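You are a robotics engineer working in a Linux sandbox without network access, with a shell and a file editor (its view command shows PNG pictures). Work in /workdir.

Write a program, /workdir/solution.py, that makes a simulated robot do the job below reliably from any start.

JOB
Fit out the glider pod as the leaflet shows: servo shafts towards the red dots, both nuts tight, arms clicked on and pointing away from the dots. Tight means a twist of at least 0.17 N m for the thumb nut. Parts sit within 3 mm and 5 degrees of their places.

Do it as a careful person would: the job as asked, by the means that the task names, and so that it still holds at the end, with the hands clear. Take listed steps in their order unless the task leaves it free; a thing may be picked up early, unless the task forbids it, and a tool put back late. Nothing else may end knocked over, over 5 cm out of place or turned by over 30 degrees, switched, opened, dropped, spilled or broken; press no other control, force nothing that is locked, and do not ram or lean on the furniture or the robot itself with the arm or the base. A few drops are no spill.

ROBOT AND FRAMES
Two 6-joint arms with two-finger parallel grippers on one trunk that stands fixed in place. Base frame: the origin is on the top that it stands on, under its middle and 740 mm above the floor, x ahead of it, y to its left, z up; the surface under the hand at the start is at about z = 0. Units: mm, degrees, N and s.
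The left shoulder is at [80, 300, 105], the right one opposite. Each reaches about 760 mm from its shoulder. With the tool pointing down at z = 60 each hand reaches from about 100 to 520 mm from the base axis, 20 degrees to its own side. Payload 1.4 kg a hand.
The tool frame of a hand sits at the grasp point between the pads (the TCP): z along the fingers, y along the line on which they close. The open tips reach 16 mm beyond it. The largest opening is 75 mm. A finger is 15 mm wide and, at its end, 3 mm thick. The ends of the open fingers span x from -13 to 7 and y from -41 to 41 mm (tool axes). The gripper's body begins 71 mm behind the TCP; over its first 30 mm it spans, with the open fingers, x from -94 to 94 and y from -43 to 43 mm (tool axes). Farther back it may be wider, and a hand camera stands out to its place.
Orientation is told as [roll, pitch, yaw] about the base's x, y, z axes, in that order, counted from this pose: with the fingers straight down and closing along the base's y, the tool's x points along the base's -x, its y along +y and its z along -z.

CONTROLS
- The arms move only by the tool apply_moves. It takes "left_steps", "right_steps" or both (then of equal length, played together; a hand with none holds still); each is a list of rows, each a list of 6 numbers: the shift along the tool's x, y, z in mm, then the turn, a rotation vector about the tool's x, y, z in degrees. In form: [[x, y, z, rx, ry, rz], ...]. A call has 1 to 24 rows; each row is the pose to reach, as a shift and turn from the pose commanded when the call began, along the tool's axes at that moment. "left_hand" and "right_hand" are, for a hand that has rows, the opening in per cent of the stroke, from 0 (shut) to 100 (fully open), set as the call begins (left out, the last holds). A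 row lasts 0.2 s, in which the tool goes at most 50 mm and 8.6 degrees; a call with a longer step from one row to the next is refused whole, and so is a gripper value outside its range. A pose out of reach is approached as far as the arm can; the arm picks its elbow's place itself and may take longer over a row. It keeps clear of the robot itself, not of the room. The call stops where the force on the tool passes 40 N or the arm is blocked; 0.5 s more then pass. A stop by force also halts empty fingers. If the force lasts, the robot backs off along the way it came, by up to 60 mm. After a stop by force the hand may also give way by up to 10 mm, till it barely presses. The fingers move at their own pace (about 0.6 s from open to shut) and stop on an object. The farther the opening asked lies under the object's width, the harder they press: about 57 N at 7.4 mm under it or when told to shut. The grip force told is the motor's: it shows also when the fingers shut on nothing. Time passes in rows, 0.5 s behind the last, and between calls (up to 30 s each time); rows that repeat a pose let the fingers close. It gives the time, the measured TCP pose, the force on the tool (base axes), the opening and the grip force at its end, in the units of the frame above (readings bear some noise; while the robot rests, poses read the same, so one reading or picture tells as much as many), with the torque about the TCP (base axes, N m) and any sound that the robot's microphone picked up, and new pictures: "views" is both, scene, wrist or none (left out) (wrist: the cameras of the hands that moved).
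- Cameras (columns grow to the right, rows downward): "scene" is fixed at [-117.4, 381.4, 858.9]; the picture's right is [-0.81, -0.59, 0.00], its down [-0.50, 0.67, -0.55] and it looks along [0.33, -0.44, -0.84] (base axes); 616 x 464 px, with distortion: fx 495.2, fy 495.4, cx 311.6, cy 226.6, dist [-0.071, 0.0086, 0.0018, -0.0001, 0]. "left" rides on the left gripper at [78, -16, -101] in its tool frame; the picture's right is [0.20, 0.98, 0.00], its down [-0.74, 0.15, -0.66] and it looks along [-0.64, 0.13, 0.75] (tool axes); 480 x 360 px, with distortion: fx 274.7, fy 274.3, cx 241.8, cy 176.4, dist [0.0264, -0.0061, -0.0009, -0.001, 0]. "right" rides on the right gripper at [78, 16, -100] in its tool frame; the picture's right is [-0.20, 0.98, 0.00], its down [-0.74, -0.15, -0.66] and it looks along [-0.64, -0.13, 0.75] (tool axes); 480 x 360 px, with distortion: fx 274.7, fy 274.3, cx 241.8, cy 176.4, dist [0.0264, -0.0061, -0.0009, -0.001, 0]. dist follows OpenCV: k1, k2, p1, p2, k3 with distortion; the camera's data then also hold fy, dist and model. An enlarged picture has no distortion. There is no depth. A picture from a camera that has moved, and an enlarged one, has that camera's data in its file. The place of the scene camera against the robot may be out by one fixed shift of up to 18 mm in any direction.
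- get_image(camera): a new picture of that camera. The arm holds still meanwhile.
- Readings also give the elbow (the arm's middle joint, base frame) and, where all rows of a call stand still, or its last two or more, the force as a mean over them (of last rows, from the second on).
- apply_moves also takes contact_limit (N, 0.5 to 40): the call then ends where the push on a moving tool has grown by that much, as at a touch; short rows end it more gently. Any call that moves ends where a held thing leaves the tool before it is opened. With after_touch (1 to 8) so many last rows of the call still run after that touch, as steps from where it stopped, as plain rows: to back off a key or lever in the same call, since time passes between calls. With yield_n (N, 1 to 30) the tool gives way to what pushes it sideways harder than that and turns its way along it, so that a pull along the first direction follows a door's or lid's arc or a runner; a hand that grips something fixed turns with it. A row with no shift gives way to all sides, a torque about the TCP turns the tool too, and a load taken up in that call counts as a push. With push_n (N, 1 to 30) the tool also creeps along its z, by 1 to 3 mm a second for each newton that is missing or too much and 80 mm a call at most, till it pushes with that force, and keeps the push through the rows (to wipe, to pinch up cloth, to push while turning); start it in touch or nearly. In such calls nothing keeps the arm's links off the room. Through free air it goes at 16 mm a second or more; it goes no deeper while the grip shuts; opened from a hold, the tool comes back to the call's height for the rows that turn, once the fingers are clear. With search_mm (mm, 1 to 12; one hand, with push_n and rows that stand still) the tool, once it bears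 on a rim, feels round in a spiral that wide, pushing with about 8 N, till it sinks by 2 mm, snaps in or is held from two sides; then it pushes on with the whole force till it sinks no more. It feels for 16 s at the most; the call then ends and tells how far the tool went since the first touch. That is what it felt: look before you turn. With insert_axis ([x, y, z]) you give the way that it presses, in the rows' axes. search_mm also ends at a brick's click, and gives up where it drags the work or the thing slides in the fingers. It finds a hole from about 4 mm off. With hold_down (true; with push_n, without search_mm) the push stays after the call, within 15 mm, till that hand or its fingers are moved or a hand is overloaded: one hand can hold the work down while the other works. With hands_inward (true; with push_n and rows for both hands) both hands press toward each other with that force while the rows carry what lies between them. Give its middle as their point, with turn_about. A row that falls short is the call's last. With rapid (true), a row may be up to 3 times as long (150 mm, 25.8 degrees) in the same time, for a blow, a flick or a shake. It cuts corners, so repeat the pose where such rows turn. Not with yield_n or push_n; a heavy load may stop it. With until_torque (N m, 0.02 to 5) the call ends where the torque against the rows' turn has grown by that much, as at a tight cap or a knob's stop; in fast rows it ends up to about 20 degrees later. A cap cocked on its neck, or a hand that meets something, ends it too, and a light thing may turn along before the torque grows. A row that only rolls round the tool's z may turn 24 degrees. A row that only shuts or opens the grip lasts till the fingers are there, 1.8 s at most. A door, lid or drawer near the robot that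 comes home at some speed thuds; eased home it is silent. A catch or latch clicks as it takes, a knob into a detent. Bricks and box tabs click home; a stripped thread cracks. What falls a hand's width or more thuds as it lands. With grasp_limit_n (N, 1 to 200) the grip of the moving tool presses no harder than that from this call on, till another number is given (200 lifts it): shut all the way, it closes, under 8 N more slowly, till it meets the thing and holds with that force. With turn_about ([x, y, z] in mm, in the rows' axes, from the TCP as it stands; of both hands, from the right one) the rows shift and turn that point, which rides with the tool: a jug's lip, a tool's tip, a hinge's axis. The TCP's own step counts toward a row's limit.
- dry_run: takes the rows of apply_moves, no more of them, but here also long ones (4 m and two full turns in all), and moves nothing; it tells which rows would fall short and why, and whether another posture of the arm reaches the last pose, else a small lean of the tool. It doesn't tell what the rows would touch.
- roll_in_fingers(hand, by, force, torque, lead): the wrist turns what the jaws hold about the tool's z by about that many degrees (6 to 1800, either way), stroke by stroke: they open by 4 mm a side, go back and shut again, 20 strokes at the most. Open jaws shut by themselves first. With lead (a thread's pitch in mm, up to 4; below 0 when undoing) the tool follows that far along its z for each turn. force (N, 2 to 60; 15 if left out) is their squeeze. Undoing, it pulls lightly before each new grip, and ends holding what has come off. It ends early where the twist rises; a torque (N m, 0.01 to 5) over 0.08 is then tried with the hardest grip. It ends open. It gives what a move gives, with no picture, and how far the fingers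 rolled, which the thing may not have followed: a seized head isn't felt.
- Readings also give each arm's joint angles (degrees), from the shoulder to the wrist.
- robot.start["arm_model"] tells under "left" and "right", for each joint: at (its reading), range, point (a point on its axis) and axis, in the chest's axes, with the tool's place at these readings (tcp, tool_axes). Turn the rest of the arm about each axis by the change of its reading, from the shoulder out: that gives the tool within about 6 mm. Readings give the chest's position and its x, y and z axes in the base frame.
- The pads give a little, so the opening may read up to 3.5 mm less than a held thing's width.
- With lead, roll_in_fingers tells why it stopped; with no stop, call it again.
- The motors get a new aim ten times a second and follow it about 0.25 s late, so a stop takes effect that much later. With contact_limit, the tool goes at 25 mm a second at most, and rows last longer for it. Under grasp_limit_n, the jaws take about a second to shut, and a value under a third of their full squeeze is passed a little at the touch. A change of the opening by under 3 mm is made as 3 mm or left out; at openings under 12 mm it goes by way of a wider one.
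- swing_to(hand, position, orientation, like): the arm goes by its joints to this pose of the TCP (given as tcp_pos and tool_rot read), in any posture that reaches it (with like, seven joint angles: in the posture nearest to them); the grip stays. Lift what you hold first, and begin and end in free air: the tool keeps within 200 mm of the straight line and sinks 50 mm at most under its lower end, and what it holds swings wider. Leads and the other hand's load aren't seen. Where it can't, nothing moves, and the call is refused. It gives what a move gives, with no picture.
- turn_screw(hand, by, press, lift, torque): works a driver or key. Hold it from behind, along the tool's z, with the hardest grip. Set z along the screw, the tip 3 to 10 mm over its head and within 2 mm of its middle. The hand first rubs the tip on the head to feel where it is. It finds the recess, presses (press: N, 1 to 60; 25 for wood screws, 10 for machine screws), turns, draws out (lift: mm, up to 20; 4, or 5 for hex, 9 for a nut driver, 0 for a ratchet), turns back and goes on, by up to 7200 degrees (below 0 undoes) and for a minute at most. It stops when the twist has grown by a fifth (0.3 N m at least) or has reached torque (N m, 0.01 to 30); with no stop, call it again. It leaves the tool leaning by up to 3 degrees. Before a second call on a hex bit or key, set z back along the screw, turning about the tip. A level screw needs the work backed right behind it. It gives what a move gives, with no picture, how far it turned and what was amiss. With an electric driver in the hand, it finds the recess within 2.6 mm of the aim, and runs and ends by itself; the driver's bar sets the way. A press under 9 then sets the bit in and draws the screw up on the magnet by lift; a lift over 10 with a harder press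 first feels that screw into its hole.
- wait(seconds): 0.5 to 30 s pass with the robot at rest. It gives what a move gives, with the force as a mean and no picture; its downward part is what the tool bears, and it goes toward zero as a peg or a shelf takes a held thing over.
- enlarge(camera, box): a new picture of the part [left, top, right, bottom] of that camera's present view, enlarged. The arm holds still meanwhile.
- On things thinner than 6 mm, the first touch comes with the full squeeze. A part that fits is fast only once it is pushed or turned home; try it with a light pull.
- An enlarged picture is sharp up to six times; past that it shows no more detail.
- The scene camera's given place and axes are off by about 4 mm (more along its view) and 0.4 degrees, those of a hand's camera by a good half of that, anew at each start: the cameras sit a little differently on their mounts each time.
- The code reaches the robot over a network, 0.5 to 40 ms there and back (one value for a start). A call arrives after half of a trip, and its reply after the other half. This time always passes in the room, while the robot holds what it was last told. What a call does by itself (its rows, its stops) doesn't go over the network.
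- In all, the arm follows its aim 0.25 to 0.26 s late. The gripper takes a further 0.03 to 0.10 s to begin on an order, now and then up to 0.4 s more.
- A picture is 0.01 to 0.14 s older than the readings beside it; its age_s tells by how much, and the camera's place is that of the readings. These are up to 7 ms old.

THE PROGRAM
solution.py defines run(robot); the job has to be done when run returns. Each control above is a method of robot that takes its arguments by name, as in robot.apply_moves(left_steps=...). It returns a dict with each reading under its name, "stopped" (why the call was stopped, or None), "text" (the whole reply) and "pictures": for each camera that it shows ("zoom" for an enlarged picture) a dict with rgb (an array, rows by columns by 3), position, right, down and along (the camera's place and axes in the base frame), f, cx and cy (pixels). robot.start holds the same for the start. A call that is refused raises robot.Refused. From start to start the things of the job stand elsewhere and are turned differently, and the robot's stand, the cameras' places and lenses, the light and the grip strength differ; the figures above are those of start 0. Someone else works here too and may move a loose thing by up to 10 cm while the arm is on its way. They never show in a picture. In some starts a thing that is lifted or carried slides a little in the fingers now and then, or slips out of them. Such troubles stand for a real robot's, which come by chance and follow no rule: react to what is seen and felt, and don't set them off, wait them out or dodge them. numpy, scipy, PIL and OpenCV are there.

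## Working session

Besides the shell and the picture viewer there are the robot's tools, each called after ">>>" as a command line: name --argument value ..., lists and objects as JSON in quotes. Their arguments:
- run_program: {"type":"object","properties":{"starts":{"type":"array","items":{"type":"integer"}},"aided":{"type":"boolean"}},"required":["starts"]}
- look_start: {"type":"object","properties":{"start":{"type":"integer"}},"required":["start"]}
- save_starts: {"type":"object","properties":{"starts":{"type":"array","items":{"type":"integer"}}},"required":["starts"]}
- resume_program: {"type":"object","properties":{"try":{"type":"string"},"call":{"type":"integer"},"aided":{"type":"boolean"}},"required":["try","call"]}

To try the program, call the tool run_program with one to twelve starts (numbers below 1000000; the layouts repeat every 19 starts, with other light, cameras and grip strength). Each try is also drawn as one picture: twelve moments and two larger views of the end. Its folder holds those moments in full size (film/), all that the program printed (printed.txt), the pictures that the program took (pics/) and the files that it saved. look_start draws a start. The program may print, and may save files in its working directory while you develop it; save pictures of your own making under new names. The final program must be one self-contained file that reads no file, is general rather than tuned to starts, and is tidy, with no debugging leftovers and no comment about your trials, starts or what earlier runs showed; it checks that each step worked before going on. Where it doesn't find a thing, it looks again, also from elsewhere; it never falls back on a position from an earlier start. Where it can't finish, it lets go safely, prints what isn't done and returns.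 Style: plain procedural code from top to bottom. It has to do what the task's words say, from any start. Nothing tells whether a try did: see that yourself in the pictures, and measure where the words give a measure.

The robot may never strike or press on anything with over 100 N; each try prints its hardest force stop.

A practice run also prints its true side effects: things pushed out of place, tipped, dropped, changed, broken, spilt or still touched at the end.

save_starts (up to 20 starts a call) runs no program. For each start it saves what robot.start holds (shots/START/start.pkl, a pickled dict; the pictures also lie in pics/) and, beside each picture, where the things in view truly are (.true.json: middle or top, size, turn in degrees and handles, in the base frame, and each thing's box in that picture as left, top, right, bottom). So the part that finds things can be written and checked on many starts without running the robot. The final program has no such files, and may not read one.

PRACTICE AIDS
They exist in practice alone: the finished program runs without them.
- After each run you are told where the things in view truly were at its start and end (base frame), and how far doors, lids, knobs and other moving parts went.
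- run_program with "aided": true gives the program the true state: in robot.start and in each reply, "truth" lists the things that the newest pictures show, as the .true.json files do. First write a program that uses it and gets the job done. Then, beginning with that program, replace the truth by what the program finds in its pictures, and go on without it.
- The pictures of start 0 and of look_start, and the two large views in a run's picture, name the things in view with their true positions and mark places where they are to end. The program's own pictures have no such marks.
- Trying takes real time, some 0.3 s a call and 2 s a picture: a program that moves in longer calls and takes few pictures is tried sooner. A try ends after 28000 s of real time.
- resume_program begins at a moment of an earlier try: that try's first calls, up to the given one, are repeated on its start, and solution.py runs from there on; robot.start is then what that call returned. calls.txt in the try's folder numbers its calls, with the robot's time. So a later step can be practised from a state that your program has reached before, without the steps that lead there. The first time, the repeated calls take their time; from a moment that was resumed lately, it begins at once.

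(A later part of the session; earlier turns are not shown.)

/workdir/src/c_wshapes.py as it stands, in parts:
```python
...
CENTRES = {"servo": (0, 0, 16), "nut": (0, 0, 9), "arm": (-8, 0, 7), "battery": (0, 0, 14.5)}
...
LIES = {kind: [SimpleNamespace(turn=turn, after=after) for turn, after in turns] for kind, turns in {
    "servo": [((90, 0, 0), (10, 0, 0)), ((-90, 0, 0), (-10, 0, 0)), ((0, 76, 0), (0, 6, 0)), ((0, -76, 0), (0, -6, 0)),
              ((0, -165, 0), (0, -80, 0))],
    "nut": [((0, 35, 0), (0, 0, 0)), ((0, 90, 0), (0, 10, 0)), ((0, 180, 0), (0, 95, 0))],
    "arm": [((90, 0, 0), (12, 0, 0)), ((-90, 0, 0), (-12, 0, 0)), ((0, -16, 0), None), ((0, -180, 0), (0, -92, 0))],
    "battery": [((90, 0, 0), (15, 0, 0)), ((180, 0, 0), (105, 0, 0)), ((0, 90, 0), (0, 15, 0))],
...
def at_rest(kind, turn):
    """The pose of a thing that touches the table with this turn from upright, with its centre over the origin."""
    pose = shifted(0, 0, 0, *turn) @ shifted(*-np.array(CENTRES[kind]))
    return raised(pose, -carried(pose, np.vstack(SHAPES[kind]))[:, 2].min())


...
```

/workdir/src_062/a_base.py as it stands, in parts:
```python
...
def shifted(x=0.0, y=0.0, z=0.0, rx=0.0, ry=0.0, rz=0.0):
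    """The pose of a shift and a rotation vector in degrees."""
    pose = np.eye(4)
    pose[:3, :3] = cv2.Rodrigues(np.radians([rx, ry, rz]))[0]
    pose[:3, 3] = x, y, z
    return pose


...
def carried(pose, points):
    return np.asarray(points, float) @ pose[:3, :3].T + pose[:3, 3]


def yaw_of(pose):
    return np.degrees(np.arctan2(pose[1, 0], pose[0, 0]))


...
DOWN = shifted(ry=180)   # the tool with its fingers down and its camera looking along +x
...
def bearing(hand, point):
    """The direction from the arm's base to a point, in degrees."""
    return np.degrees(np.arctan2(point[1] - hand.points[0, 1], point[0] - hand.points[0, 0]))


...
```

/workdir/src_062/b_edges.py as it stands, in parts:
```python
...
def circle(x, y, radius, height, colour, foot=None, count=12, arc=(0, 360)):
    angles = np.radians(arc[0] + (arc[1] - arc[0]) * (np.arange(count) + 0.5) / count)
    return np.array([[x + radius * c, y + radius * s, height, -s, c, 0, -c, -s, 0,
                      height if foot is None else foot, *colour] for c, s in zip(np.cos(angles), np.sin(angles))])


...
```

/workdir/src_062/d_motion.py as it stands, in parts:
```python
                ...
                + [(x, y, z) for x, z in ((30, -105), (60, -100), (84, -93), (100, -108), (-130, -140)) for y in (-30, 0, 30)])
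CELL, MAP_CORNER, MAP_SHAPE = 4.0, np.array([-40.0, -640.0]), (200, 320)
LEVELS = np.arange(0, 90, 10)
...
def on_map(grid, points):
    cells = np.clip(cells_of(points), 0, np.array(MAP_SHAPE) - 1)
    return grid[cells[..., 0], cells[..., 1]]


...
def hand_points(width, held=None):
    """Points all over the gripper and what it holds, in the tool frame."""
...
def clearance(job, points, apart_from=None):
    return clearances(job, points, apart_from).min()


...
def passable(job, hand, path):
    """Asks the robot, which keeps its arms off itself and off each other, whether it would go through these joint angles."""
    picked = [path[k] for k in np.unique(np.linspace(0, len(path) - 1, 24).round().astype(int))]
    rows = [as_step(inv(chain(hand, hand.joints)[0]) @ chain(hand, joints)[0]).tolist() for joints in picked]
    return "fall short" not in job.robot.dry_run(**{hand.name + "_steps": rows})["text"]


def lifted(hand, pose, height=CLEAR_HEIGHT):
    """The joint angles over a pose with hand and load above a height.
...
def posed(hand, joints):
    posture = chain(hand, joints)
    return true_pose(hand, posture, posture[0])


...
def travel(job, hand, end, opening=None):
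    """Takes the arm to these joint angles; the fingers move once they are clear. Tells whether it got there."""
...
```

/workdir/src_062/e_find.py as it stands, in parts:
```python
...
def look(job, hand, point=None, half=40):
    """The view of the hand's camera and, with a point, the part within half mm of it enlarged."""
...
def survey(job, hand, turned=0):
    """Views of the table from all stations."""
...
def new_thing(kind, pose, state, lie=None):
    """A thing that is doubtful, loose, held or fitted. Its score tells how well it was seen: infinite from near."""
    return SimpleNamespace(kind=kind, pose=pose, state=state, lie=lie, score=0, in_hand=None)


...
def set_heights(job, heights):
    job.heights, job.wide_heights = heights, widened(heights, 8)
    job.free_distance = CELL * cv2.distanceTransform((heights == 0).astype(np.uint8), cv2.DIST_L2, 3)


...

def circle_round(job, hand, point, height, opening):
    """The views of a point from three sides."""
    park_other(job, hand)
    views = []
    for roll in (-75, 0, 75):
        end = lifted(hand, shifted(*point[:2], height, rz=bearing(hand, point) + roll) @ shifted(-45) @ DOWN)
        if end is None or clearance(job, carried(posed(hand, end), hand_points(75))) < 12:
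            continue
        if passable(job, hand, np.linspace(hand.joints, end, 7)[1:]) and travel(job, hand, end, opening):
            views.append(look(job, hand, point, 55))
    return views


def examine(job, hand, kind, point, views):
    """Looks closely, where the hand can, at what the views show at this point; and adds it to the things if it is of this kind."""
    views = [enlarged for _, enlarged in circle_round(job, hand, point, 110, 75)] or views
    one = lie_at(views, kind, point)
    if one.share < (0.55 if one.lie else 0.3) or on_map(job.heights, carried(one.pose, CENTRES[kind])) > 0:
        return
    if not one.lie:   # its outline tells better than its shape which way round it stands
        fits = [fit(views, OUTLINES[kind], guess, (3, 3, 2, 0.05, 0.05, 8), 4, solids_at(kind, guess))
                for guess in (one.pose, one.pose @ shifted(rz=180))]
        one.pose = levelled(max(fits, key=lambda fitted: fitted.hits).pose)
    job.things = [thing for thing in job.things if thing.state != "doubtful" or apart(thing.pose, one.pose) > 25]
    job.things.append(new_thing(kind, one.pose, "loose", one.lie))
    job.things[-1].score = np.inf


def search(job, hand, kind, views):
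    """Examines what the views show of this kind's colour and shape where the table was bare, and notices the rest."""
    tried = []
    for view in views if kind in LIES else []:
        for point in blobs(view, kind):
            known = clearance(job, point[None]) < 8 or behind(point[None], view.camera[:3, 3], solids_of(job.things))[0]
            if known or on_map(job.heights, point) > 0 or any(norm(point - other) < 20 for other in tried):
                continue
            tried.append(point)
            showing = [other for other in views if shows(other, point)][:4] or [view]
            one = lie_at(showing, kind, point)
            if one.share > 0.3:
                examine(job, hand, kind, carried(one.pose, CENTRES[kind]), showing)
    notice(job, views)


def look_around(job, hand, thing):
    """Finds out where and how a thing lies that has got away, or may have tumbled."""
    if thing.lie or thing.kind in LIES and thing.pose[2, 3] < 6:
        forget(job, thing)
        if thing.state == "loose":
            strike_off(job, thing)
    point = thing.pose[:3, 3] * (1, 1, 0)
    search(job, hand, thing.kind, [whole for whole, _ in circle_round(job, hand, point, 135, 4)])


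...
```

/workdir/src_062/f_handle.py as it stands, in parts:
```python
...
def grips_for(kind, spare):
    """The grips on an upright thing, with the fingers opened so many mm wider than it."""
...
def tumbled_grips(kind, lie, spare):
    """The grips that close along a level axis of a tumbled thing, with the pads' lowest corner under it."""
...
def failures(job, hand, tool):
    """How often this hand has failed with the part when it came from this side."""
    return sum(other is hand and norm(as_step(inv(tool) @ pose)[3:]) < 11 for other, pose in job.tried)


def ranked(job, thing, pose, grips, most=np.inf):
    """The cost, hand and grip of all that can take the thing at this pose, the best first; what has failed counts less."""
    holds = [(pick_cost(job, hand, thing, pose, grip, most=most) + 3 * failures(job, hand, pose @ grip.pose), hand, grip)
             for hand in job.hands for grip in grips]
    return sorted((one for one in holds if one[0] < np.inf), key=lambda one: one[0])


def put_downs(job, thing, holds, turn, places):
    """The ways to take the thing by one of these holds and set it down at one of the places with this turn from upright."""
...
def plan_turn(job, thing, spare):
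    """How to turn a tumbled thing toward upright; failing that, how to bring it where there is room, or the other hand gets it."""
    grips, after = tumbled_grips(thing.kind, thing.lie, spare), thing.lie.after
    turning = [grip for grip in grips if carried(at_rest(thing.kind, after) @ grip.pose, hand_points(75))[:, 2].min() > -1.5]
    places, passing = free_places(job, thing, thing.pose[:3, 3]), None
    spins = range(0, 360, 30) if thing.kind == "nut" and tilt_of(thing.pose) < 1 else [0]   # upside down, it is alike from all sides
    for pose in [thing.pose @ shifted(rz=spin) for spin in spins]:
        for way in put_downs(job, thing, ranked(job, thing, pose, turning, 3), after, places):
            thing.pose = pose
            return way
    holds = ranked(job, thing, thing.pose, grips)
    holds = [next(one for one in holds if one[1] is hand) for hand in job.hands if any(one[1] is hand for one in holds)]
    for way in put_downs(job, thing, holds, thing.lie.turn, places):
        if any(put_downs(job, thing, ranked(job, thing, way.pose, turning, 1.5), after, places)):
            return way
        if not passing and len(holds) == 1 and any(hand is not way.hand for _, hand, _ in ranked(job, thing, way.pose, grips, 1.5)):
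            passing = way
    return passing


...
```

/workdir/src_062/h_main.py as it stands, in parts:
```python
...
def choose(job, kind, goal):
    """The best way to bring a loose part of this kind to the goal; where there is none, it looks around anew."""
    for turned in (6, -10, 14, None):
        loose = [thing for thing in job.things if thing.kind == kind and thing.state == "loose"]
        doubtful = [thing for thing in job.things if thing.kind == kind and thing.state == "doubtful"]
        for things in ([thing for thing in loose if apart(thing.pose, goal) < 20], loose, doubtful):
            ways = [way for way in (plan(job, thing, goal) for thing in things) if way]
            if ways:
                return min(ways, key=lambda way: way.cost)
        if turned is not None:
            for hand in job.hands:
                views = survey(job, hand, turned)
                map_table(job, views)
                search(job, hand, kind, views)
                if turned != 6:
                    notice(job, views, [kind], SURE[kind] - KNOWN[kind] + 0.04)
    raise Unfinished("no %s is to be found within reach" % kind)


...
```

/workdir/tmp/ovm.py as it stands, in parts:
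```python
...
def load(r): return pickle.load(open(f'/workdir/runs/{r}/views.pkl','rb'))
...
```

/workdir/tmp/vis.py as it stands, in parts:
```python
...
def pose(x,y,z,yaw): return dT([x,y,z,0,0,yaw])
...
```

View /workdir/tmp/m.png

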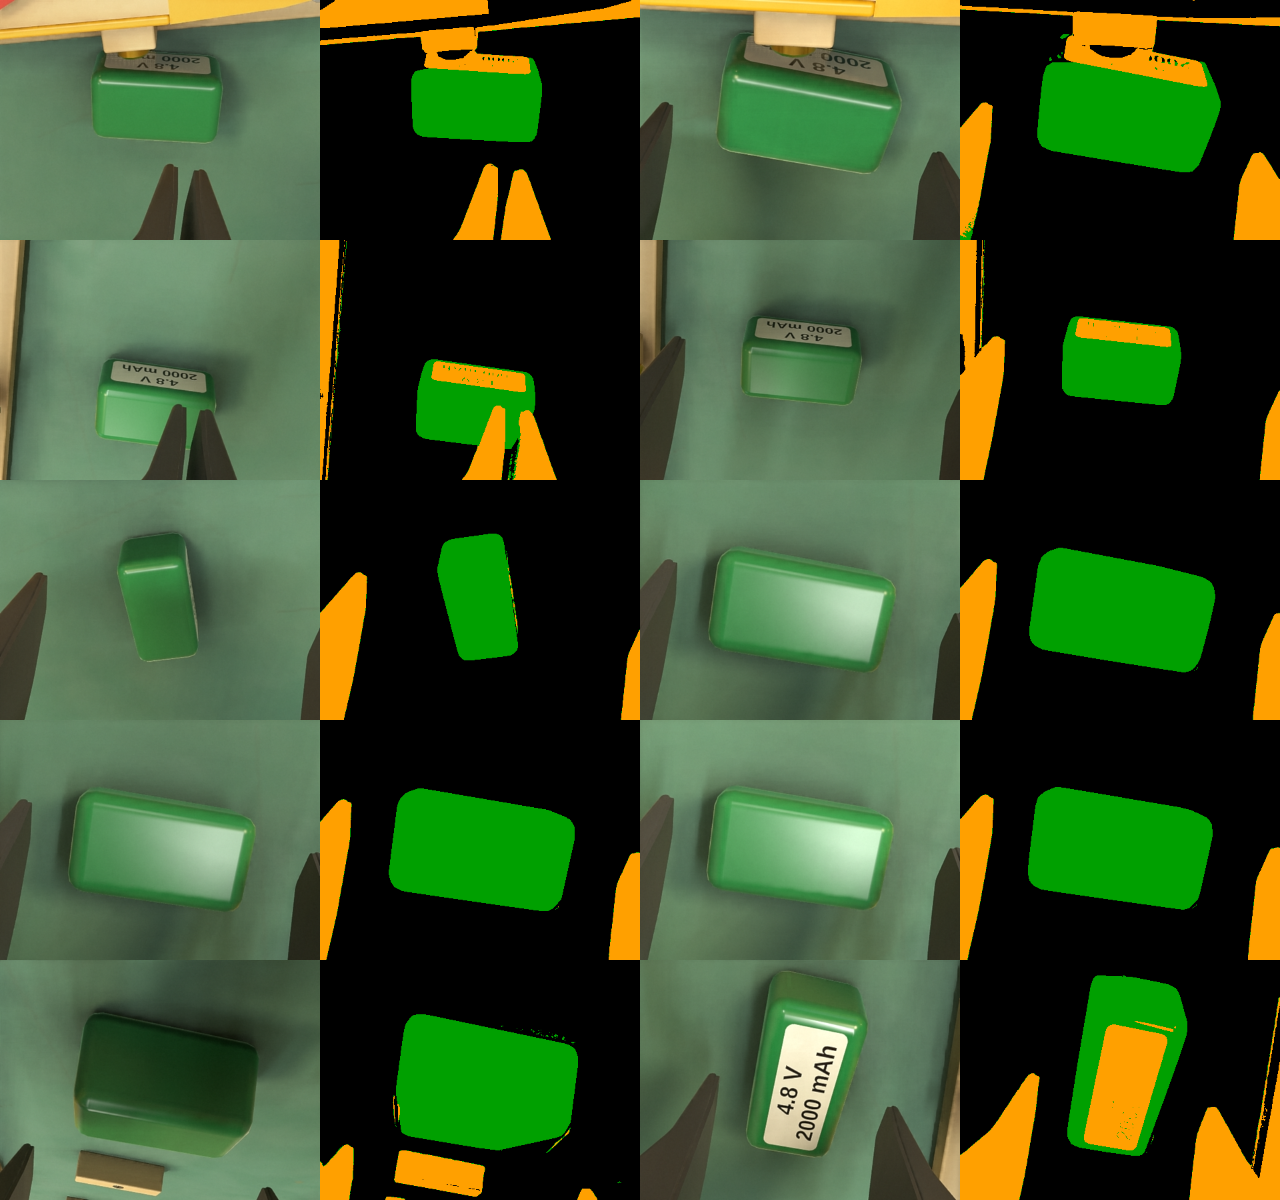

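View /workdir/tmp/m2.png

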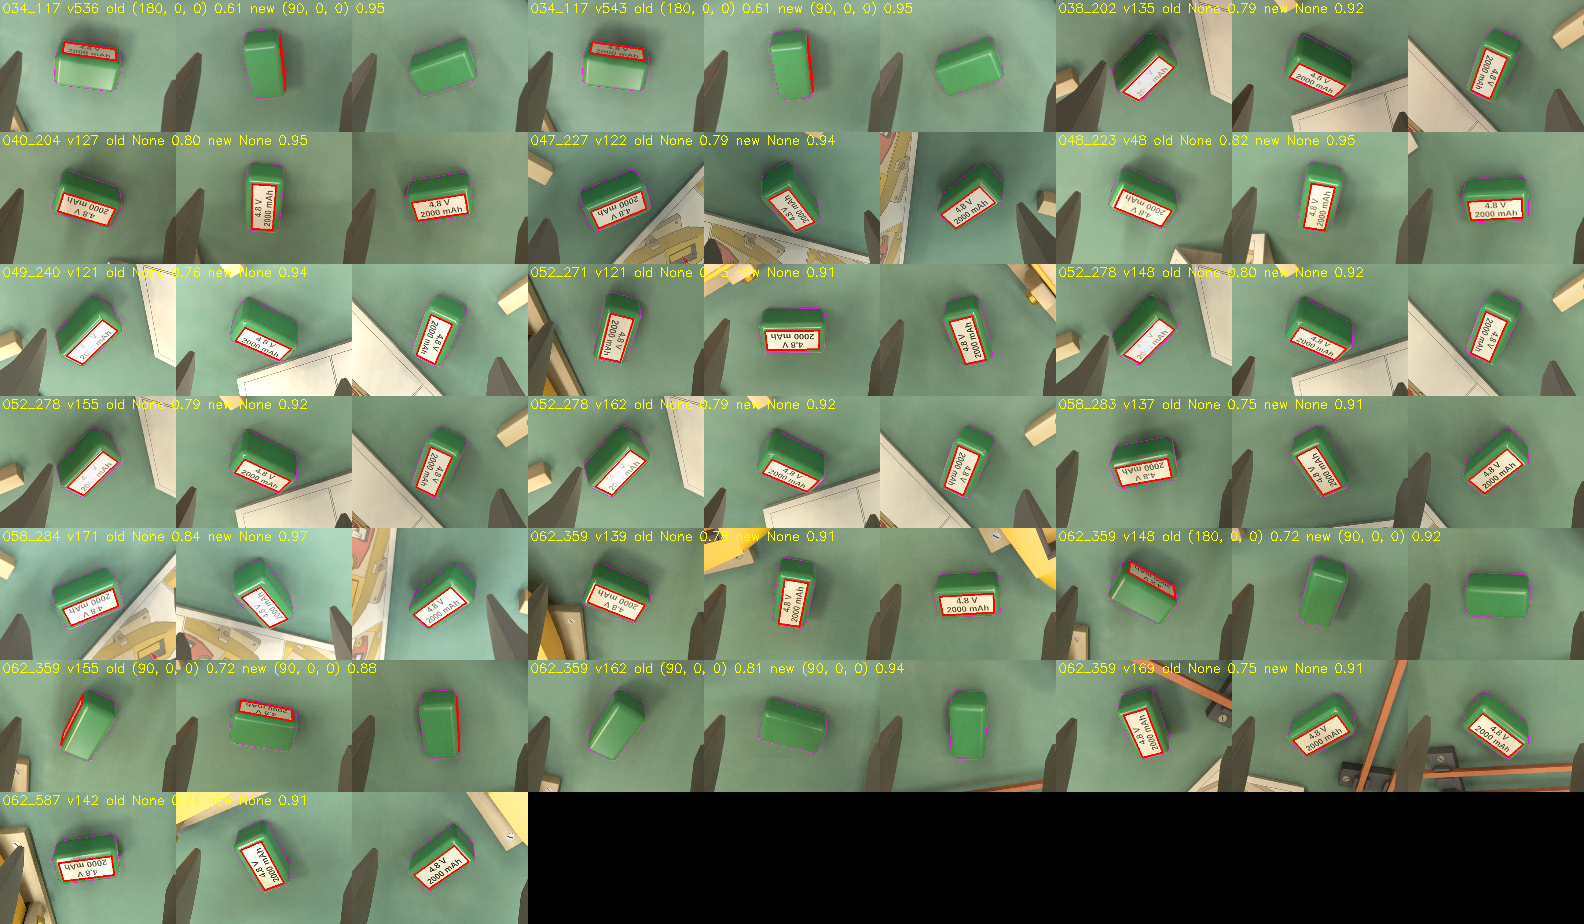

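```bash
cd /workdir && grep -n -A200 "WAY.*battery" runs/062_start359/log.txt | grep -v -E "^\S+\s+v[0-9]+ (find|relo)|near True|CK" | cut -c1-210 | head -70; python - <<'EOF'
L=[l.split() for l in open('runs/065_start619/calls.txt')]
out=[];pt=0
for n,t,_,k in L:
    t=float(t); d=t-pt; pt=t
    if not 1000<int(n)<1420: continue
    if k=='apply_moves': out.append(f'{d:.1f}')
    elif k=='get_image': out.append(f'[{n}]')
    elif k=='dry_run': out.append('d')
print(' '.join(out)); print(len(L))
EOF
ls runs/065_start619/pics | grep png | awk -F_ '$1>1100' | sort -n | tr '\n' ' ' | cut -c1-1500
```

```text
626:WAY #1172 battery left 29 0 True o48 [286.41 218.52   1.4 ] 11.17 
635-    shut dz -0.54 [0.23 0.61 0.86] 28.40
640-  #1187 pick True  F [-0.5  1.1 -2.2] M [-0.01 -0.04  0.01] w 28.40 51.10 t 1224.60
641-  low 13 27 69 70 70 70 70 70 70 70 70
642-  #1189 apply_moves STOP stopped in row 7 (left hand): the held thing left the tool; the commanded pose is now the measured one stopped in row 7 (left hand): the held thing left the tool; the commanded pose
643-    lie search 3 battery up sh 0.74 at [268. 207.   0.]
644-    lie examine 3 battery up sh 0.78 at [268. 208.   0.]
645-    v139 examine sh 0.90 130 [-0.1  -0.07 -0.14 -0.   -0.02  0.05]
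646-    v139 examine sh 0.90 130 [ 0.1   0.07 -0.14  0.    0.02  0.05]
647-  around [('nut?', 523, -32, 2), ('battery', 269, 208, 0)]
649:WAY #1242 battery left 29 0 True o48 [268.61 207.82  -0.14] 157.05 
657-    shut dz -0.03 [0.5  0.45 0.93] 28.40
662-  #1257 pick True  F [ 0.7  0.2 -1.8] M [ 0.03 -0.02  0.02] w 28.40 51.00 t 1285.80
663-  low 48 70 70 70 70 70 70 70 70 70
664-  #1259 apply_moves STOP stopped in row 4 (left hand): the held thing left the tool; the commanded pose is now the measured one stopped in row 4 (left hand): the held thing left the tool; the commanded pose
665-    lie search 2 battery (180, 0, 0) sh 0.80 at [284. 239.  29.]
666-    lie examine 3 battery (180, 0, 0) sh 0.72 at [283. 240.  29.]
667-  around [('nut?', 523, -32, 2), ('battery~', 283, 240, 29), ('battery?', 231, 175, -1)]
669:WAY #1310 battery left 52 0 False o71 [283.43 239.92  29.  ] -22.00 MOVE
671-    tumbled v151 True [-0.63 -0.65  0.66]
672-    shut dz 0.59 [0.39 0.43 0.22] 51.50
673-  #1320 pick True  F [ 1.3  0.4 -2.1] M [ 0.02 -0.03  0.03] w 51.50 51.20 t 1344.40
674-  low 13 14 29
675-  #1327 put False at [285. 240.  29.]  F [-6.1  0.9 -2.6] M [ 0.02 -0.06  0.06] w 61.60 0.10 t 1355.90
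676-    lie search 3 battery (90, 0, 0) sh 0.75 at [271. 245.  14.]
677-    lie examine 3 battery (90, 0, 0) sh 0.63 at [299. 237.  14.]
678-  around [('nut?', 523, -32, 2), ('battery?', 231, 175, -1), ('battery~', 299, 237, 14)]
680:WAY #1385 battery left 29 0 False o48 [299.33 237.29  14.5 ] -104.00 MOVE
682-    tumbled v158 True [-0.49  0.39  0.33]
683-    shut dz -0.15 [-0.35  0.03  0.15] 28.40
684-  #1394 pick True  F [ 1.9 -0.8 -2.9] M [-0.01 -0.01  0.02] w 28.40 50.70 t 1407.70
685-  low 14 13 14 14 29
686-  #1401 put False at [256. 273.  14.]  F [-0.4  1.4 -1.5] M [-0.03 -0.04 -0.04] w 41.60 0.10 t 1420.40
687-    lie search 3 battery (90, 0, 0) sh 0.83 at [257. 274.  14.]
688-    lie examine 3 battery (180, 0, 0) sh 0.81 at [271. 271.  29.]
689-  around [('nut?', 523, -32, 2), ('battery?', 231, 175, -1), ('battery~', 271, 271, 29)]
691:WAY #1435 battery left 52 -25 False o71 [270.64 271.01  29.  ] 77.00 TURN
693-    tumbled v165 True [-1.43  0.1  -0.44]
694-    shut dz -0.07 [-0.51 -0.6  -0.18] 51.50
695-  #1444 pick True  F [ 1.  -0.4 -2.1] M [-0.05 -0.01  0.01] w 51.50 51.00 t 1468.00
696-  low 19 18 27 24 24 16 26 33 27
697-  #1450 put False at [350. 290.  20.]  F [ 0.9  0.1 -2.5] M [-0.01 -0.04 -0.03] w 61.60 0.10 t 1477.80
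698-    lie search 3 battery up sh 0.71 at [364. 303.   0.]
699-    lie examine 3 battery up sh 0.75 at [363. 304.   0.]
700-    v169 examine sh 0.80 115 [-0.21 -0.28 -0.75  0.   -0.01  0.84]
701-    v169 examine sh 0.81 116 [ 0.21  0.28 -0.75 -0.    0.01  0.84]
702-  around [('nut?', 523, -32, 2), ('battery?', 231, 175, -1), ('battery', 363, 304, -1)]
704:WAY #1483 battery left 29 0 True o48 [363.35 303.79  -0.75] -44.16 
710-    shut dz 0.89 [-0.18  0.07  0.6 ] 28.40
715-  #1499 pick True  F [-0.5  0.3 -2.5] M [-0.01 -0.07  0.  ] w 28.40 51.30 t 1532.50
716-  low 23 23 23 23 23 14 14 14 14 14 14 48 70 70 70 70 70 70 70 70
732-  #1513 lined True [-0.35 -0.12  1.93  0.09 -0.14  0.06] F [ 0.5  0.6 -0.8] M [ 0.05  0.03 -0.06] w 28.40 50.60 t 1543.00
733-  #1515 enter True [ 0.49 -0.02 -0.73  0.08 -0.25  0.16] F [-0.6 -0.4  2.1] M [-0.13  0.05  0.03] w 28.40 50.90 t 1546.30
735-    v178 in_place sh 1.00 96 [-0.47 -0.14  0.43  0.   -0.03  0.25]
736-    v178 in_place sh 1.00 96 [-0.46 -0.14  0.42  0.   -0.03  0.26]
737-  in_place True [-0.47 -0.14  0.43  0.   -0.03  0.25]
740-    v179 in_place sh 1.00 132 [-0.06  0.02 -0.05  0.11 -0.12 -0.02]
741-    v179 in_place sh 1.00 132 [-0.06  0.02 -0.05  0.13 -0.12 -0.02]
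742-  in_place True [-0.06  0.02 -0.05  0.11 -0.12 -0.02]
744-    v180 in_place sh 0.89 78 [-0.04 -0.01 -0.11  0.01 -0.02  0.  ]
745-    v180 in_place sh 0.89 78 [-0.04 -0.01 -0.11  0.01 -0.02  0.  ]
746-  in_place True [-0.04 -0.01 -0.11  0.01 -0.02  0.  ]
748-    v181 in_place sh 0.78 69 [-0.03  0.01  0.18  0.   -0.   -0.  ]
749-    v181 in_place sh 0.78 69 [-0.03  0.01  0.19  0.   -0.   -0.  ]
750-  in_place True [-0.03  0.01  0.18  0.   -0.   -0.  ]
752-    v182 in_place sh 0.84 84 [ 0.01 -0.06 -0.32  0.01  0.01  1.44]
753-    v182 in_place sh 0.84 84 [ 0.01 -0.06 -0.32  0.01  0.01  1.43]
754-  in_place True [ 0.01 -0.06 -0.32  0.01  0.01  1.44]
756-    v183 in_place sh 0.85 85 [ 0.06  0.07  0.12 -0.01  0.03 -0.41]
757-    v183 in_place sh 0.86 86 [ 0.06  0.07  0.12 -0.01  0.03 -0.4 ]
[1002] 3.4 [1006] 1.9 [1010] 1.1 0.9 0.9 0.9 0.7 1.0 1.1 [1020] d 5.4 1.7 0.7 [1027] 0.8 [1031] 0.9 [1035] 0.8 [1039] 0.8 [1043] 0.8 [1047] 1.5 0.9 0.7 0.9 2.1 2.2 0.9 1.7 0.9 1.0 0.9 0.9 1.3 [1063] 1.6 3.6 [1068] 1.8 [1072] 1.0 0.9 0.9 1.3 [1079] d 1.9 d 0.7 5.4 1.9 [1088] d 3.5 [1093] d 3.8 [1098] d 5.7 2.2 [1104] d 3.6 [1109] d 3.8 [1114] 6.6 1.7 [1119] 1.4 0.9 1.5 1.7 d 3.6 1.5 2.1 0.9 2.0 d 0.9 1.2 [1135] d 3.8 [1140] d 3.5 [1145] d 5.8 2.1 [1151] d 3.5 [1156] d 3.8 [1161] 7.2 2.2 1.7 [1167] 1.3 1.1 1.5 1.7 d 3.3 1.5 1.7 1.0 1.9 d 1.0 2.5 [1183] d 3.7 [1188] d 3.8 [1193] d 5.8 2.5 [1199] d 3.6 [1204] d 3.7 [1209] 4.8 1.5 [1214] d d 1.0 5.1 [1221] d 3.6 [1226] d 5.8 2.1 [1232] d 3.6 [1237] d 3.8 [1242] 7.3 2.1 1.8 [1248] 1.3 1.2 1.4 1.7 d 5.3 1.1 1.4 2.5 1.5 0.9 d 5.3 1.1 1.6 1.3 0.9 1.9 d 0.9 2.3 [1272] d 3.8 [1277] d 3.8 [1282] d 5.8 2.5 [1288] d 3.6 [1293] d 3.8 [1298] 4.7 1.3 [1303] d d 1.0 5.3 [1310] d 3.5 [1315] d 5.7 2.1 [1321] d 3.6 [1326] d 3.7 [1331] 4.2 1.5 [1336] d d 1.0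 5.3 [1343] d 3.6 [1348] d 5.8 2.1 [1354] d 3.5 [1359] d 3.8 [1364] 4.1 1.5 [1369] d d 0.9 5.4 0.8 [1377] d 3.6 [1382] d 6.1 2.2 [1388] d 3.6 [1393] d 3.7 [1398] 4.2 1.5 [1403] d d 1.0 5.3 [1410] d 3.5 [1415] d 5.8 2.1
1667
1101_left.png 1102_zoom.png 1105_left.png 1106_zoom.png 1109_left.png 1110_zoom.png 1125_left.png 1126_zoom.png 1130_left.png 1131_zoom.png 1134_left.png 1135_zoom.png 1141_left.png 1142_zoom.png 1150_left.png 1151_zoom.png 1155_left.png 1156_zoom.png 1160_left.png 1161_zoom.png 1167_left.png 1168_zoom.png 1172_left.png 1173_zoom.png 1177_left.png 1178_zoom.png 1182_left.png 1183_zoom.png 1198_left.png 1199_zoom.png 1203_left.png 1204_zoom.png 1208_left.png 1209_zoom.png 1214_left.png 1215_zoom.png 1219_left.png 1220_zoom.png 1224_left.png 1225_zoom.png 1231_left.png 1232_zoom.png 1247_left.png 1248_zoom.png 1252_left.png 1253_zoom.png 1257_left.png 1258_zoom.png 1263_left.png 1264_zoom.png 1268_left.png 1269_zoom.png 1273_left.png 1274_zoom.png 1278_left.png 1279_zoom.png 1285_left.png 1286_zoom.png 1290_left.png 1291_zoom.png 1296_left.png 1297_zoom.png 1302_left.png 1303_zoom.png 1307_left.png 1308_zoom.png 1313_left.png 1314_zoom.png 1337_left.png 1338_zoom.png 1342_left.png 1343_zoom.png 1347_left.png 1348_zoom.png 1353_left.png 1354_zoom.png 1358_left.png 1359_zoom.png 1363_left.png 1364_zoom.png 1369_left.png 1370_zoom.png 1376_left.png 1377_zoom.png 1381_left.png 1382_zoom.png 1387_left.png 1388_zoom.png 1392_left.png 1393_zoom.png 1397_left.png 1398_zoom.png 1402_left.png 1403_zoom.png 1409_left.png 1410_zoom.png 1414_left.png 1415_zoom.png 1420_left.png 1421_zoom.png 1425_left.png 1426_zoom.png 1430_left.png 1431_zoom.png 1435_left.png 1436_zoom.png 1443_left.png 14
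```

```bash
cd /workdir/tmp && ls ../runs/052_start272 ../runs/058_start291 | tr '\n' ' '; cat > t_rear.py <<'EOF'
from lib0 import *
import sys
r=sys.argv[1];cks=sorted(glob.glob(f'/workdir/runs/{r}/ck_*.pkl'),key=lambda f:int(f.split('_')[-1][:-4]))
job,_=pickle.load(open(cks[5],'rb'))
print([(t.kind,t.state,t.pose[:3,3].round()) for t in job.things])
im=cv2.applyColorMap((job.heights*3).astype(np.uint8),cv2.COLORMAP_VIRIDIS)[...,::-1].copy();im[~job.shown[0]]=(255,0,0)
im=cv2.resize(im[::-1,::-1],None,fx=4,fy=4,interpolation=0)
def px(x,y): c=(np.array([x,y])-MAP_CORNER)/CELL;return int((MAP_SHAPE[1]-.5-c[1])*4),int((MAP_SHAPE[0]-.5-c[0])*4)
for p in((0,0),(-31,-84),(52,-100),(60,300),(60,-300)): cv2.circle(im,px(*p),8,(255,255,255),2)
Image.fromarray(im).save('m.png')
def allowed(*a): return True
def park_other(*a): pass
for hand in job.hands:
  for point in((52,-100),(-31,-84)):
    for roll in(-75,0,75):
        end=lifted(hand,shifted(*point,135,rz=bearing(hand,point)+roll)@shifted(-45)@DOWN)
        print(hand.name,point,roll,None if end is None else round(clearance(job,carried(posed(hand,end),hand_points(75)))))
for p in((-31,-84),(-40,-130),(-20,-180),(0,-80),(-60,-100),(-30,100),(-30,-230),(-40,-300)):
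    t=new_thing('nut',shifted(*p),'loose');R=ranked(job,t,t.pose,grips_for('nut',19));print(p,len(R),[(round(c,1),h.name,g.lean,round(yaw_of(g.pose@DOWN))) for c,h,g in R[:4]])
EOF
python t_rear.py 052_start272; python - <<'EOF'
from PIL import Image
im=Image.open('/workdir/runs/065_start614/film/11_1206s.png');print(im.size)
W,H=im.size;im.crop((int(W*.25),int(H*.68),int(W*.55),H)).resize((900,720),Image.BICUBIC).save('/workdir/tmp/m2.png')
EOF
```

```text
../runs/052_start272: calls.txt ck_1023.pkl ck_1069.pkl ck_120.pkl ck_176.pkl ck_246.pkl ck_325.pkl ck_368.pkl ck_507.pkl ck_592.pkl ck_775.pkl ck_866.pkl ck_944.pkl film film.png log.txt pics printed.txt solution.py views.pkl  ../runs/058_start291: calls.txt ck_1008.pkl ck_1098.pkl ck_1140.pkl ck_120.pkl ck_161.pkl ck_200.pkl ck_272.pkl ck_324.pkl ck_439.pkl ck_643.pkl ck_859.pkl ck_946.pkl film film.png log.txt pics printed.txt solution.py views.pkl [('pod', 'fitted', array([231.,  37.,   0.])), ('battery', 'loose', array([420., 247.,   2.])), ('servo', 'fitted', array([231.,  37.,  30.])), ('nut', 'fitted', array([229., -53.,  62.])), ('servo', 'fitted', array([230.,  -8.,  30.])), ('frame', 'fitted', array([231.,  36.,  60.])), ('nut', 'doubtful', array([  42., -109.,   -2.])), ('servo', 'fitted', array([233.,  82.,  30.])), ('arm', 'loose', array([ 336., -210.,   14.])), ('arm', 'loose', array([ 282., -208.,   17.])), ('arm', 'loose', array([ 230., -207.,   18.])), ('arm', 'doubtful', array([449., 284.,   1.]))]
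left (52, -100) -75 15
left (52, -100) 0 -1
left (52, -100) 75 -4
left (-31, -84) -75 -6
left (-31, -84) 0 -11
left (-31, -84) 75 -3
right (52, -100) -75 12
right (52, -100) 0 -6
right (52, -100) 75 -2
right (-31, -84) -75 -7
right (-31, -84) 0 -12
right (-31, -84) 75 -14
(640, 400)Traceback (most recent call last):
  File "/workdir/tmp/t_rear.py", line 19, in <module>
    t=new_thing('nut',shifted(*p),'loose');R=ranked(job,t,t.pose,grips_for('nut',19));print(p,len(R),[(round(c,1),h.name,g.lean,round(yaw_of(g.pose@DOWN))) for c,h,g in R[:4]])
                                             ~~~~~~^^^^^^^^^^^^^^^^^^^^^^^^^^^^^^^^^^
  File "<string>", line 1368, in ranked
  File "<string>", line 1334, in pick_cost
  File "<string>", line 1309, in allowed
  File "<string>", line 903, in travel
  File "<string>", line 795, in follow
  File "<string>", line 764, in trace
  File "<string>", line 745, in act
AttributeError: 'NoneType' object has no attribute 'apply_moves'
```

View /workdir/tmp/m.png

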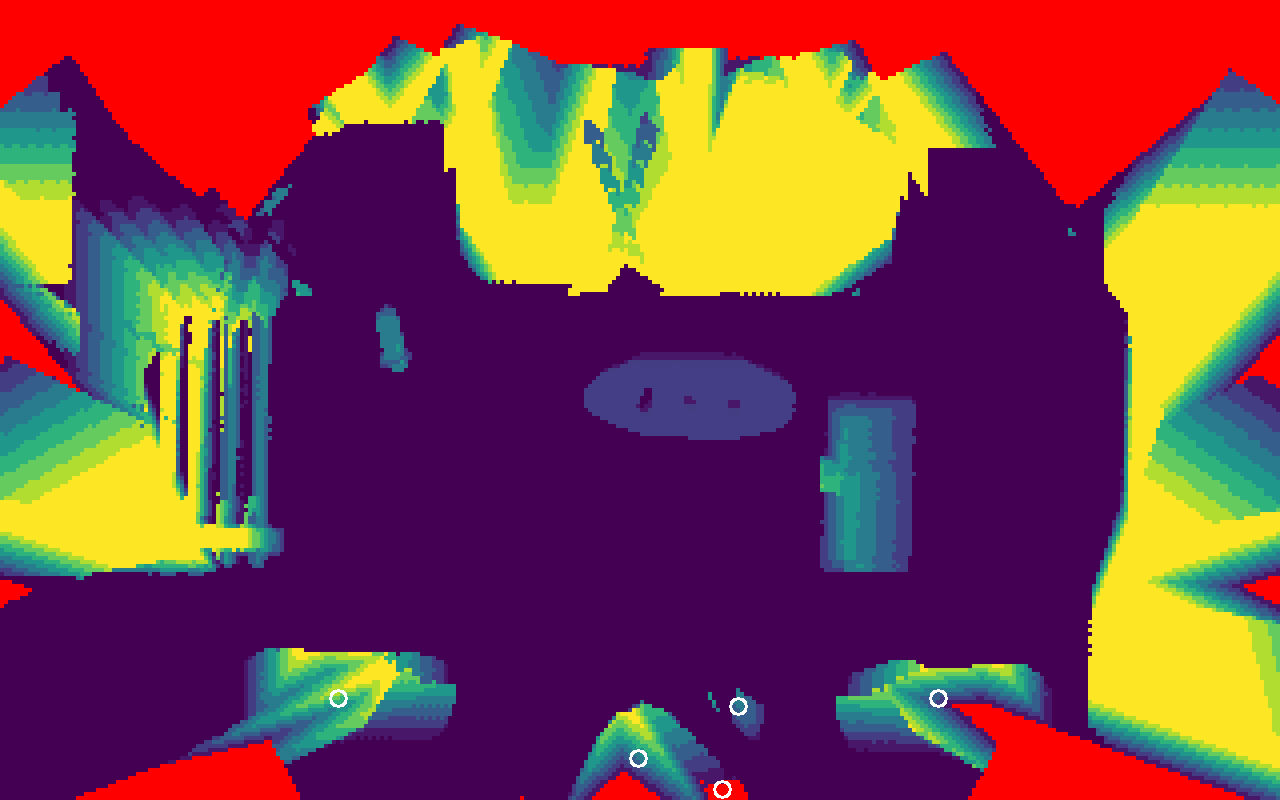

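View /workdir/tmp/m2.png

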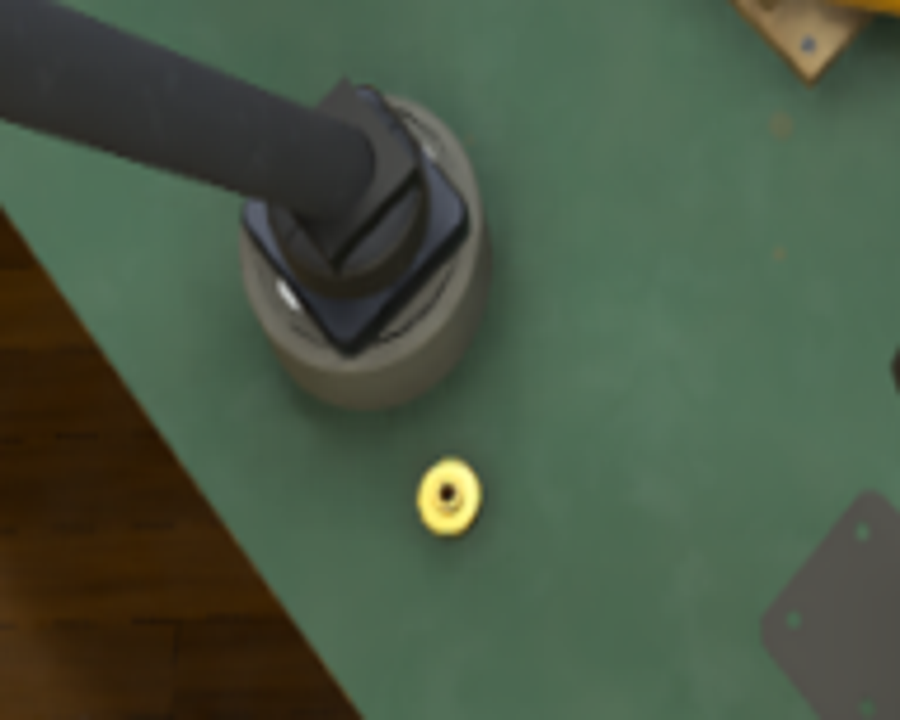

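```bash
cd /workdir/tmp && cat > t_rear.py <<'EOF'
import lib0
from lib0 import *
import sys
r=sys.argv[1];cks=sorted(glob.glob(f'/workdir/runs/{r}/ck_*.pkl'),key=lambda f:int(f.split('_')[-1][:-4]))
job,_=pickle.load(open(cks[5],'rb'))
lib0.allowed=lambda *a:True
h=job.heights.copy();h[:25,120:200]=0;set_heights(job,h)
for hand in job.hands:
  for point in((52,-100),(-31,-84)):
    print(hand.name,point)
    for side in (0,60,-60,110,-110):
      o=[]
      for roll in range(-100,101,25):
        end=lifted(hand,shifted(*point,110,rz=bearing(hand,point)+roll)@shifted(-45,side)@DOWN)
        o.append('   .' if end is None else '%4d'%clearance(job,carried(posed(hand,end),hand_points(75))))
      print('  ',side,''.join(o))
for p in((-31,-84),(-31,-110),(-40,-130),(-20,-180),(0,-80),(-60,-100),(-30,100),(-30,-230),(-40,-300),(75,0),(60,-60)):
    t=new_thing('nut',shifted(*p),'loose');R=ranked(job,t,t.pose,grips_for('nut',19));print(p,len(R),[(round(c,1),h.name,g.lean,round(yaw_of(g.pose@DOWN))) for c,h,g in R[:4]])
    lie=LIES['nut'][2];n=[]
    for spin in range(0,180,30):
        t=new_thing('nut',shifted(*p,rz=spin)@at_rest('nut',lie.turn),'loose',lie);R=ranked(job,t,t.pose,tumbled_grips('nut',lie,19));n.append((len(R),round(R[0][0],1) if R else None))
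    print('    over',n)
EOF
python t_rear.py 052_start272; grep -n -B2 -A22 "WAY.*nut.*\[ *[34][0-9]\.[0-9]* *-1[01]" ../runs/052_start272/log.txt ../runs/058_start291/log.txt | grep -v " v[0-9]" | cut -c1-230 | head -40
```

```text
left (52, -100)
   0    0  15   7  -2  -2 -15 -16  -3  15
   60   42  59  58  42  22   0 -16 -17 -22
   -60  -10 -19 -21 -17 -18  -7  30  46  43
   110   -1  19  63  46  26  43   4 -22 -15
   -110   -9 -22 -21 -11  -2  29  59  26  -1
left (-31, -84)
   0   -2  -6 -12 -17 -11  -8 -17  -3  -3
   60   45  42  28   5  -7 -12 -11 -15 -12
   -60  -16 -10 -15 -17  -2   8  24  36  44
   110   43  20  44  37   0  -3 -21 -12 -12
   -110   -8 -14 -13   3  35  54  70  75  57
right (52, -100)
   0    1  12  17   3  -6   0   0  -1  16
   60  -14 -19 -17 -11  -7  13  37  38  51
   -60   49  36  39  47  31  14  -3 -13 -18
   110  -13 -19 -20 -14   6  49   0   .  -1
   -110    .   .   6  73  46  28   8 -11 -19
right (-31, -84)
   0  -17  -7 -16 -22 -12  -2  -5 -14  -9
   60  -10  -9  -6  10  21  42  52  44  22
   -60   40  22   9 -22  -9  -4 -16  -8 -17
   110  -22  -4  21  47  71  84  26  18  22
   -110   22  13  35  11 -12  -6  -9 -19  -9
(-31, -84) 10 [(np.float64(2.5), 'left', -12, -60), (np.float64(5.2), 'right', -24, -140), (np.float64(7.2), 'left', -24, -40), (np.float64(7.4), 'right', -37, -140)]
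    over [(0, None), (5, np.float64(4.4)), (3, np.float64(5.4)), (0, None), (5, np.float64(4.4)), (3, np.float64(5.4))]
(-31, -110) 73 [(np.float64(0.0), 'left', 0, -60), (np.float64(0.0), 'left', 0, -40), (np.float64(0.5), 'left', 0, -160), (np.float64(0.5), 'left', 0, -20)]
    over [(30, np.float64(2.4)), (10, np.float64(2.2)), (11, np.float64(1.2)), (30, np.float64(2.4)), (10, np.float64(2.2)), (11, np.float64(1.2))]
(-40, -130) 91 [(np.float64(0.0), 'left', 0, 0), (np.float64(0.0), 'left', 0, 160), (np.float64(0.0), 'left', 0, 180), (np.float64(0.0), 'left', 0, -160)]
    over [(29, np.float64(1.2)), (12, np.float64(1.2)), (23, np.float64(1.2)), (29, np.float64(1.2)), (12, np.float64(1.2)), (23, np.float64(1.2))]
(-20, -180) 76 [(np.float64(0.0), 'left', 0, 20), (np.float64(0.0), 'left', 0, 160), (np.float64(0.0), 'left', 0, 180), (np.float64(0.0), 'right', 0, 20)]
    over [(15, np.float64(1.2)), (24, np.float64(1.2)), (14, np.float64(1.2)), (15, np.float64(1.2)), (24, np.float64(1.2)), (14, np.float64(1.2))]
(0, -80) 3 [(np.float64(9.1), 'right', -37, -140), (np.float64(9.4), 'right', -24, -140), (np.float64(15.4), 'left', -24, -40)]
    over [(0, None), (0, None), (0, None), (0, None), (0, None), (0, None)]
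(-60, -100) 59 [(np.float64(0.0), 'left', 0, -160), (np.float64(0.0), 'left', 0, -80), (np.float64(0.0), 'left', 0, -60), (np.float64(0.0), 'right', 0, -160)]
    over [(9, np.float64(2.7)), (8, np.float64(1.2)), (22, np.float64(2.7)), (9, np.float64(2.7)), (8, np.float64(1.2)), (22, np.float64(2.7))]
(-30, 100) 23 [(np.float64(0.0), 'right', 0, 60), (np.float64(2.4), 'right', -12, 40), (np.float64(2.9), 'right', 0, 40), (np.float64(4.8), 'left', -24, 120)]
    over [(3, np.float64(8.3)), (9, np.float64(2.9)), (7, np.float64(2.2)), (3, np.float64(8.3)), (9, np.float64(2.9)), (7, np.float64(2.2))]
(-30, -230) 27 [(np.float64(2.4), 'left', -12, 140), (np.float64(2.4), 'right', -12, 80), (np.float64(2.4), 'right', -12, 100), (np.float64(2.4), 'right', -12, 120)]
    over [(6, np.float64(2.7)), (6, np.float64(2.7)), (9, np.float64(2.7)), (6, np.float64(2.7)), (6, np.float64(2.7)), (9, np.float64(2.7))]
(-40, -300) 10 [(np.float64(7.4), 'right', -37, 120), (np.float64(7.4), 'right', -37, 140), (np.float64(8.0), 'right', -24, 120), (np.float64(8.4), 'right', -12, 140)]
    over [(0, None), (3, np.float64(4.9)), (5, np.float64(8.7)), (0, None), (3, np.float64(4.9)), (5, np.float64(8.7))]
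(75, 0) 0 []
    over [(0, None), (0, None), (0, None), (0, None), (0, None), (0, None)]
(60, -60) 8 [(np.float64(5.5), 'left', -24, -40), (np.float64(5.5), 'right', -24, -40), (np.float64(6.2), 'left', 0, 0), (np.float64(6.2), 'right', 0, 0)]
    over [(6, np.float64(7.4)), (0, None), (2, np.float64(18.4)), (6, np.float64(7.4)), (0, None), (2, np.float64(18.4))]
../runs/052_start272/log.txt-322-  in_place True [-0.07  0.08 -0.46 -0.01 -0.03  0.  ]
../runs/052_start272/log.txt-323-CK 507
../runs/052_start272/log.txt:324:WAY #577 nut left 24 0 True o43 [  42.36 -109.12   -2.  ] 161.27 
../runs/052_start272/log.txt-328-  #583 near True [ 94.3  39.6  70.5  66.9  88.7 -24.7] [ 0.13 -0.3   2.79 -0.02  0.14  0.24] F [-0.1 -4.   0.6] M [ 0.04 -0.01 -0.02] w 42.80 0.00 t 701.70
../runs/052_start272/log.txt-331-  #586 pick False  F [-1.  -2.6  0.6] M [-0.02  0.    0.04] w 42.80 0.00 t 702.80
../runs/052_start272/log.txt-332-    lie search 1 nut up sh 0.95 at [ 98. -77.   0.]
../runs/052_start272/log.txt-333-    lie examine 1 nut up sh 0.95 at [ 98. -77.   0.]
../runs/052_start272/log.txt-336-  around [('battery', 420, 247, 2), ('arm', 336, -210, 14), ('arm', 282, -208, 17), ('arm', 230, -207, 18), ('arm?', 449, 284, 1), ('nut', 99, -77, 0)]
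../runs/052_start272/log.txt-337-CK 592
../runs/052_start272/log.txt-338-WAY #640 nut left 24 0 True o43 [ 98.62 -77.44  -0.35] 14.00 
../runs/052_start272/log.txt-342-  #645 near True [77.6 25.7 92.  59.9 89.5 71.5] [-0.79 -1.17 -2.51  0.03 -0.25  0.09] F [1.3 0.4 1.6] M [ 0.05  0.01 -0.04] w 42.50 0.00 t 730.20
../runs/052_start272/log.txt-346-    shut dz -0.66 [0.05 0.57 0.71] 23.80
--
../runs/058_start291/log.txt-279-  in_place True [-0.01  0.1  -0.64 -0.02 -0.01  0.  ]
../runs/058_start291/log.txt-280-CK 643
../runs/058_start291/log.txt:281:WAY #715 nut left 24 0 True o43 [  42.47 -109.12   -2.  ] 164.15 
../runs/058_start291/log.txt-285-  #721 near True [ 95.6  38.   72.5  66.3  88.6 -40.4] [-1.14  1.17  0.18 -0.01 -0.18  0.2 ] F [-1.  -7.9  1.6] M [ 0.05 -0.08  0.05] w 43.00 0.00 t 746.80
../runs/058_start291/log.txt-289-    shut dz -0.19 [ 0.67 -0.25  0.77] 23.80
../runs/058_start291/log.txt-298-  #731 pick True  F [-1.  -0.3 -1.7] M [ 0.    0.   -0.03] w 23.80 58.50 t 753.30
../runs/058_start291/log.txt-299-  low 13 52 82 97 97 97 97 83 70 53 53 14 14 14 27 53 53 70 79 79 84 88 88 88 88
```

```bash
cd /workdir && python - <<'EOF'
def sub(p,a,b):
    s=open(p).read();assert s.count(a)==1,(p,a,s.count(a));open(p,'w').write(s.replace(a,b))
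sub('src/d_motion.py','np.array([-40.0, -640.0]), (200, 320)','np.array([-100.0, -640.0]), (215, 320)')
s=open('src/e_find.py').read()
old=s[s.index('def circle_round'):s.index('def examine')]
sub('src/e_find.py',old,'''def viewpoint(job, hand, point, height, roll):
    """The joint angles that show a point to the camera with about this roll, from aside where the room is short; or None."""
    for aside, turn in [(aside, turn) for aside in (0, 60, -60) for turn in (0, 25, -25)]:
        pose = shifted(*point[:2], height, rz=bearing(hand, point) + roll + turn) @ shifted(-25 if aside else -45, aside) @ DOWN
        end = lifted(hand, pose)
        if end is not None and clearance(job, carried(posed(hand, end), hand_points(75))) > 12:
            park_other(job, hand)
            if passable(job, hand, np.linspace(hand.joints, end, 7)[1:]):
                return end
    return None


def circle_round(job, first_hand, point, height, opening):
    """The whole and the enlarged view of a point from three sides. Where the first hand gets too few, the other adds its own."""
    views = []
    for hand in sorted(job.hands, key=lambda one: one is not first_hand):
        for roll in (-75, 0, 75) if len(views) < 2 else ():
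            if travel(job, hand, viewpoint(job, hand, point, height, roll), opening):
                views.append(look(job, hand, point, 55))
    return views


def glance_round(job, hand, point):
    """Views of the table round a point."""
    return [whole for whole, _ in circle_round(job, hand, point, 135, 4)]


def occupied(job, point):
    """Tells whether something stood at this place when it was mapped. Back beside the trunk, the map is too poor to tell."""
    return point[0] > 40 and on_map(job.heights, point) > 0


''')
sub('src/e_find.py','or on_map(job.heights, carried(one.pose, CENTRES[kind])) > 0:','or occupied(job, carried(one.pose, CENTRES[kind])):')
sub('src/e_find.py','if known or on_map(job.heights, point) > 0 or any','if known or occupied(job, point) or any')
sub('src/e_find.py','''    point = thing.pose[:3, 3] * (1, 1, 0)
    search(job, hand, thing.kind, [whole for whole, _ in circle_round(job, hand, point, 135, 4)])
''','''    search(job, hand, thing.kind, glance_round(job, hand, thing.pose[:3, 3] * (1, 1, 0)))
''')
sub('src/h_main.py','''                views = survey(job, hand, turned)
''','''                views = glance_round(job, hand, np.array([turned, 140 * hand.side, 0])) + survey(job, hand, turned)
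''')
sub('src/f_handle.py','''    for pose in [thing.pose @ shifted(rz=spin) for spin in spins]:
        for way in put_downs(job, thing, ranked(job, thing, pose, turning, 3), after, places):
            thing.pose = pose
            return way
    holds = ranked(job, thing, thing.pose, grips)
''','''    poses = [thing.pose @ shifted(rz=spin) for spin in spins]
    for pose in poses:
        holds = [hold for hold in ranked(job, thing, pose, turning, 3) if failures(job, hold[1], pose @ hold[2].pose) < 3]
        for way in put_downs(job, thing, holds, after, places):
            thing.pose = pose
            return way
    options = [(pose, ranked(job, thing, pose, grips)) for pose in poses[:3]]
    thing.pose, holds = min(options, key=lambda option: min((hold[0] for hold in option[1]), default=np.inf))
''')
EOF
./dev.sh
```

```text
2074 solution.py
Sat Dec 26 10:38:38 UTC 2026
```

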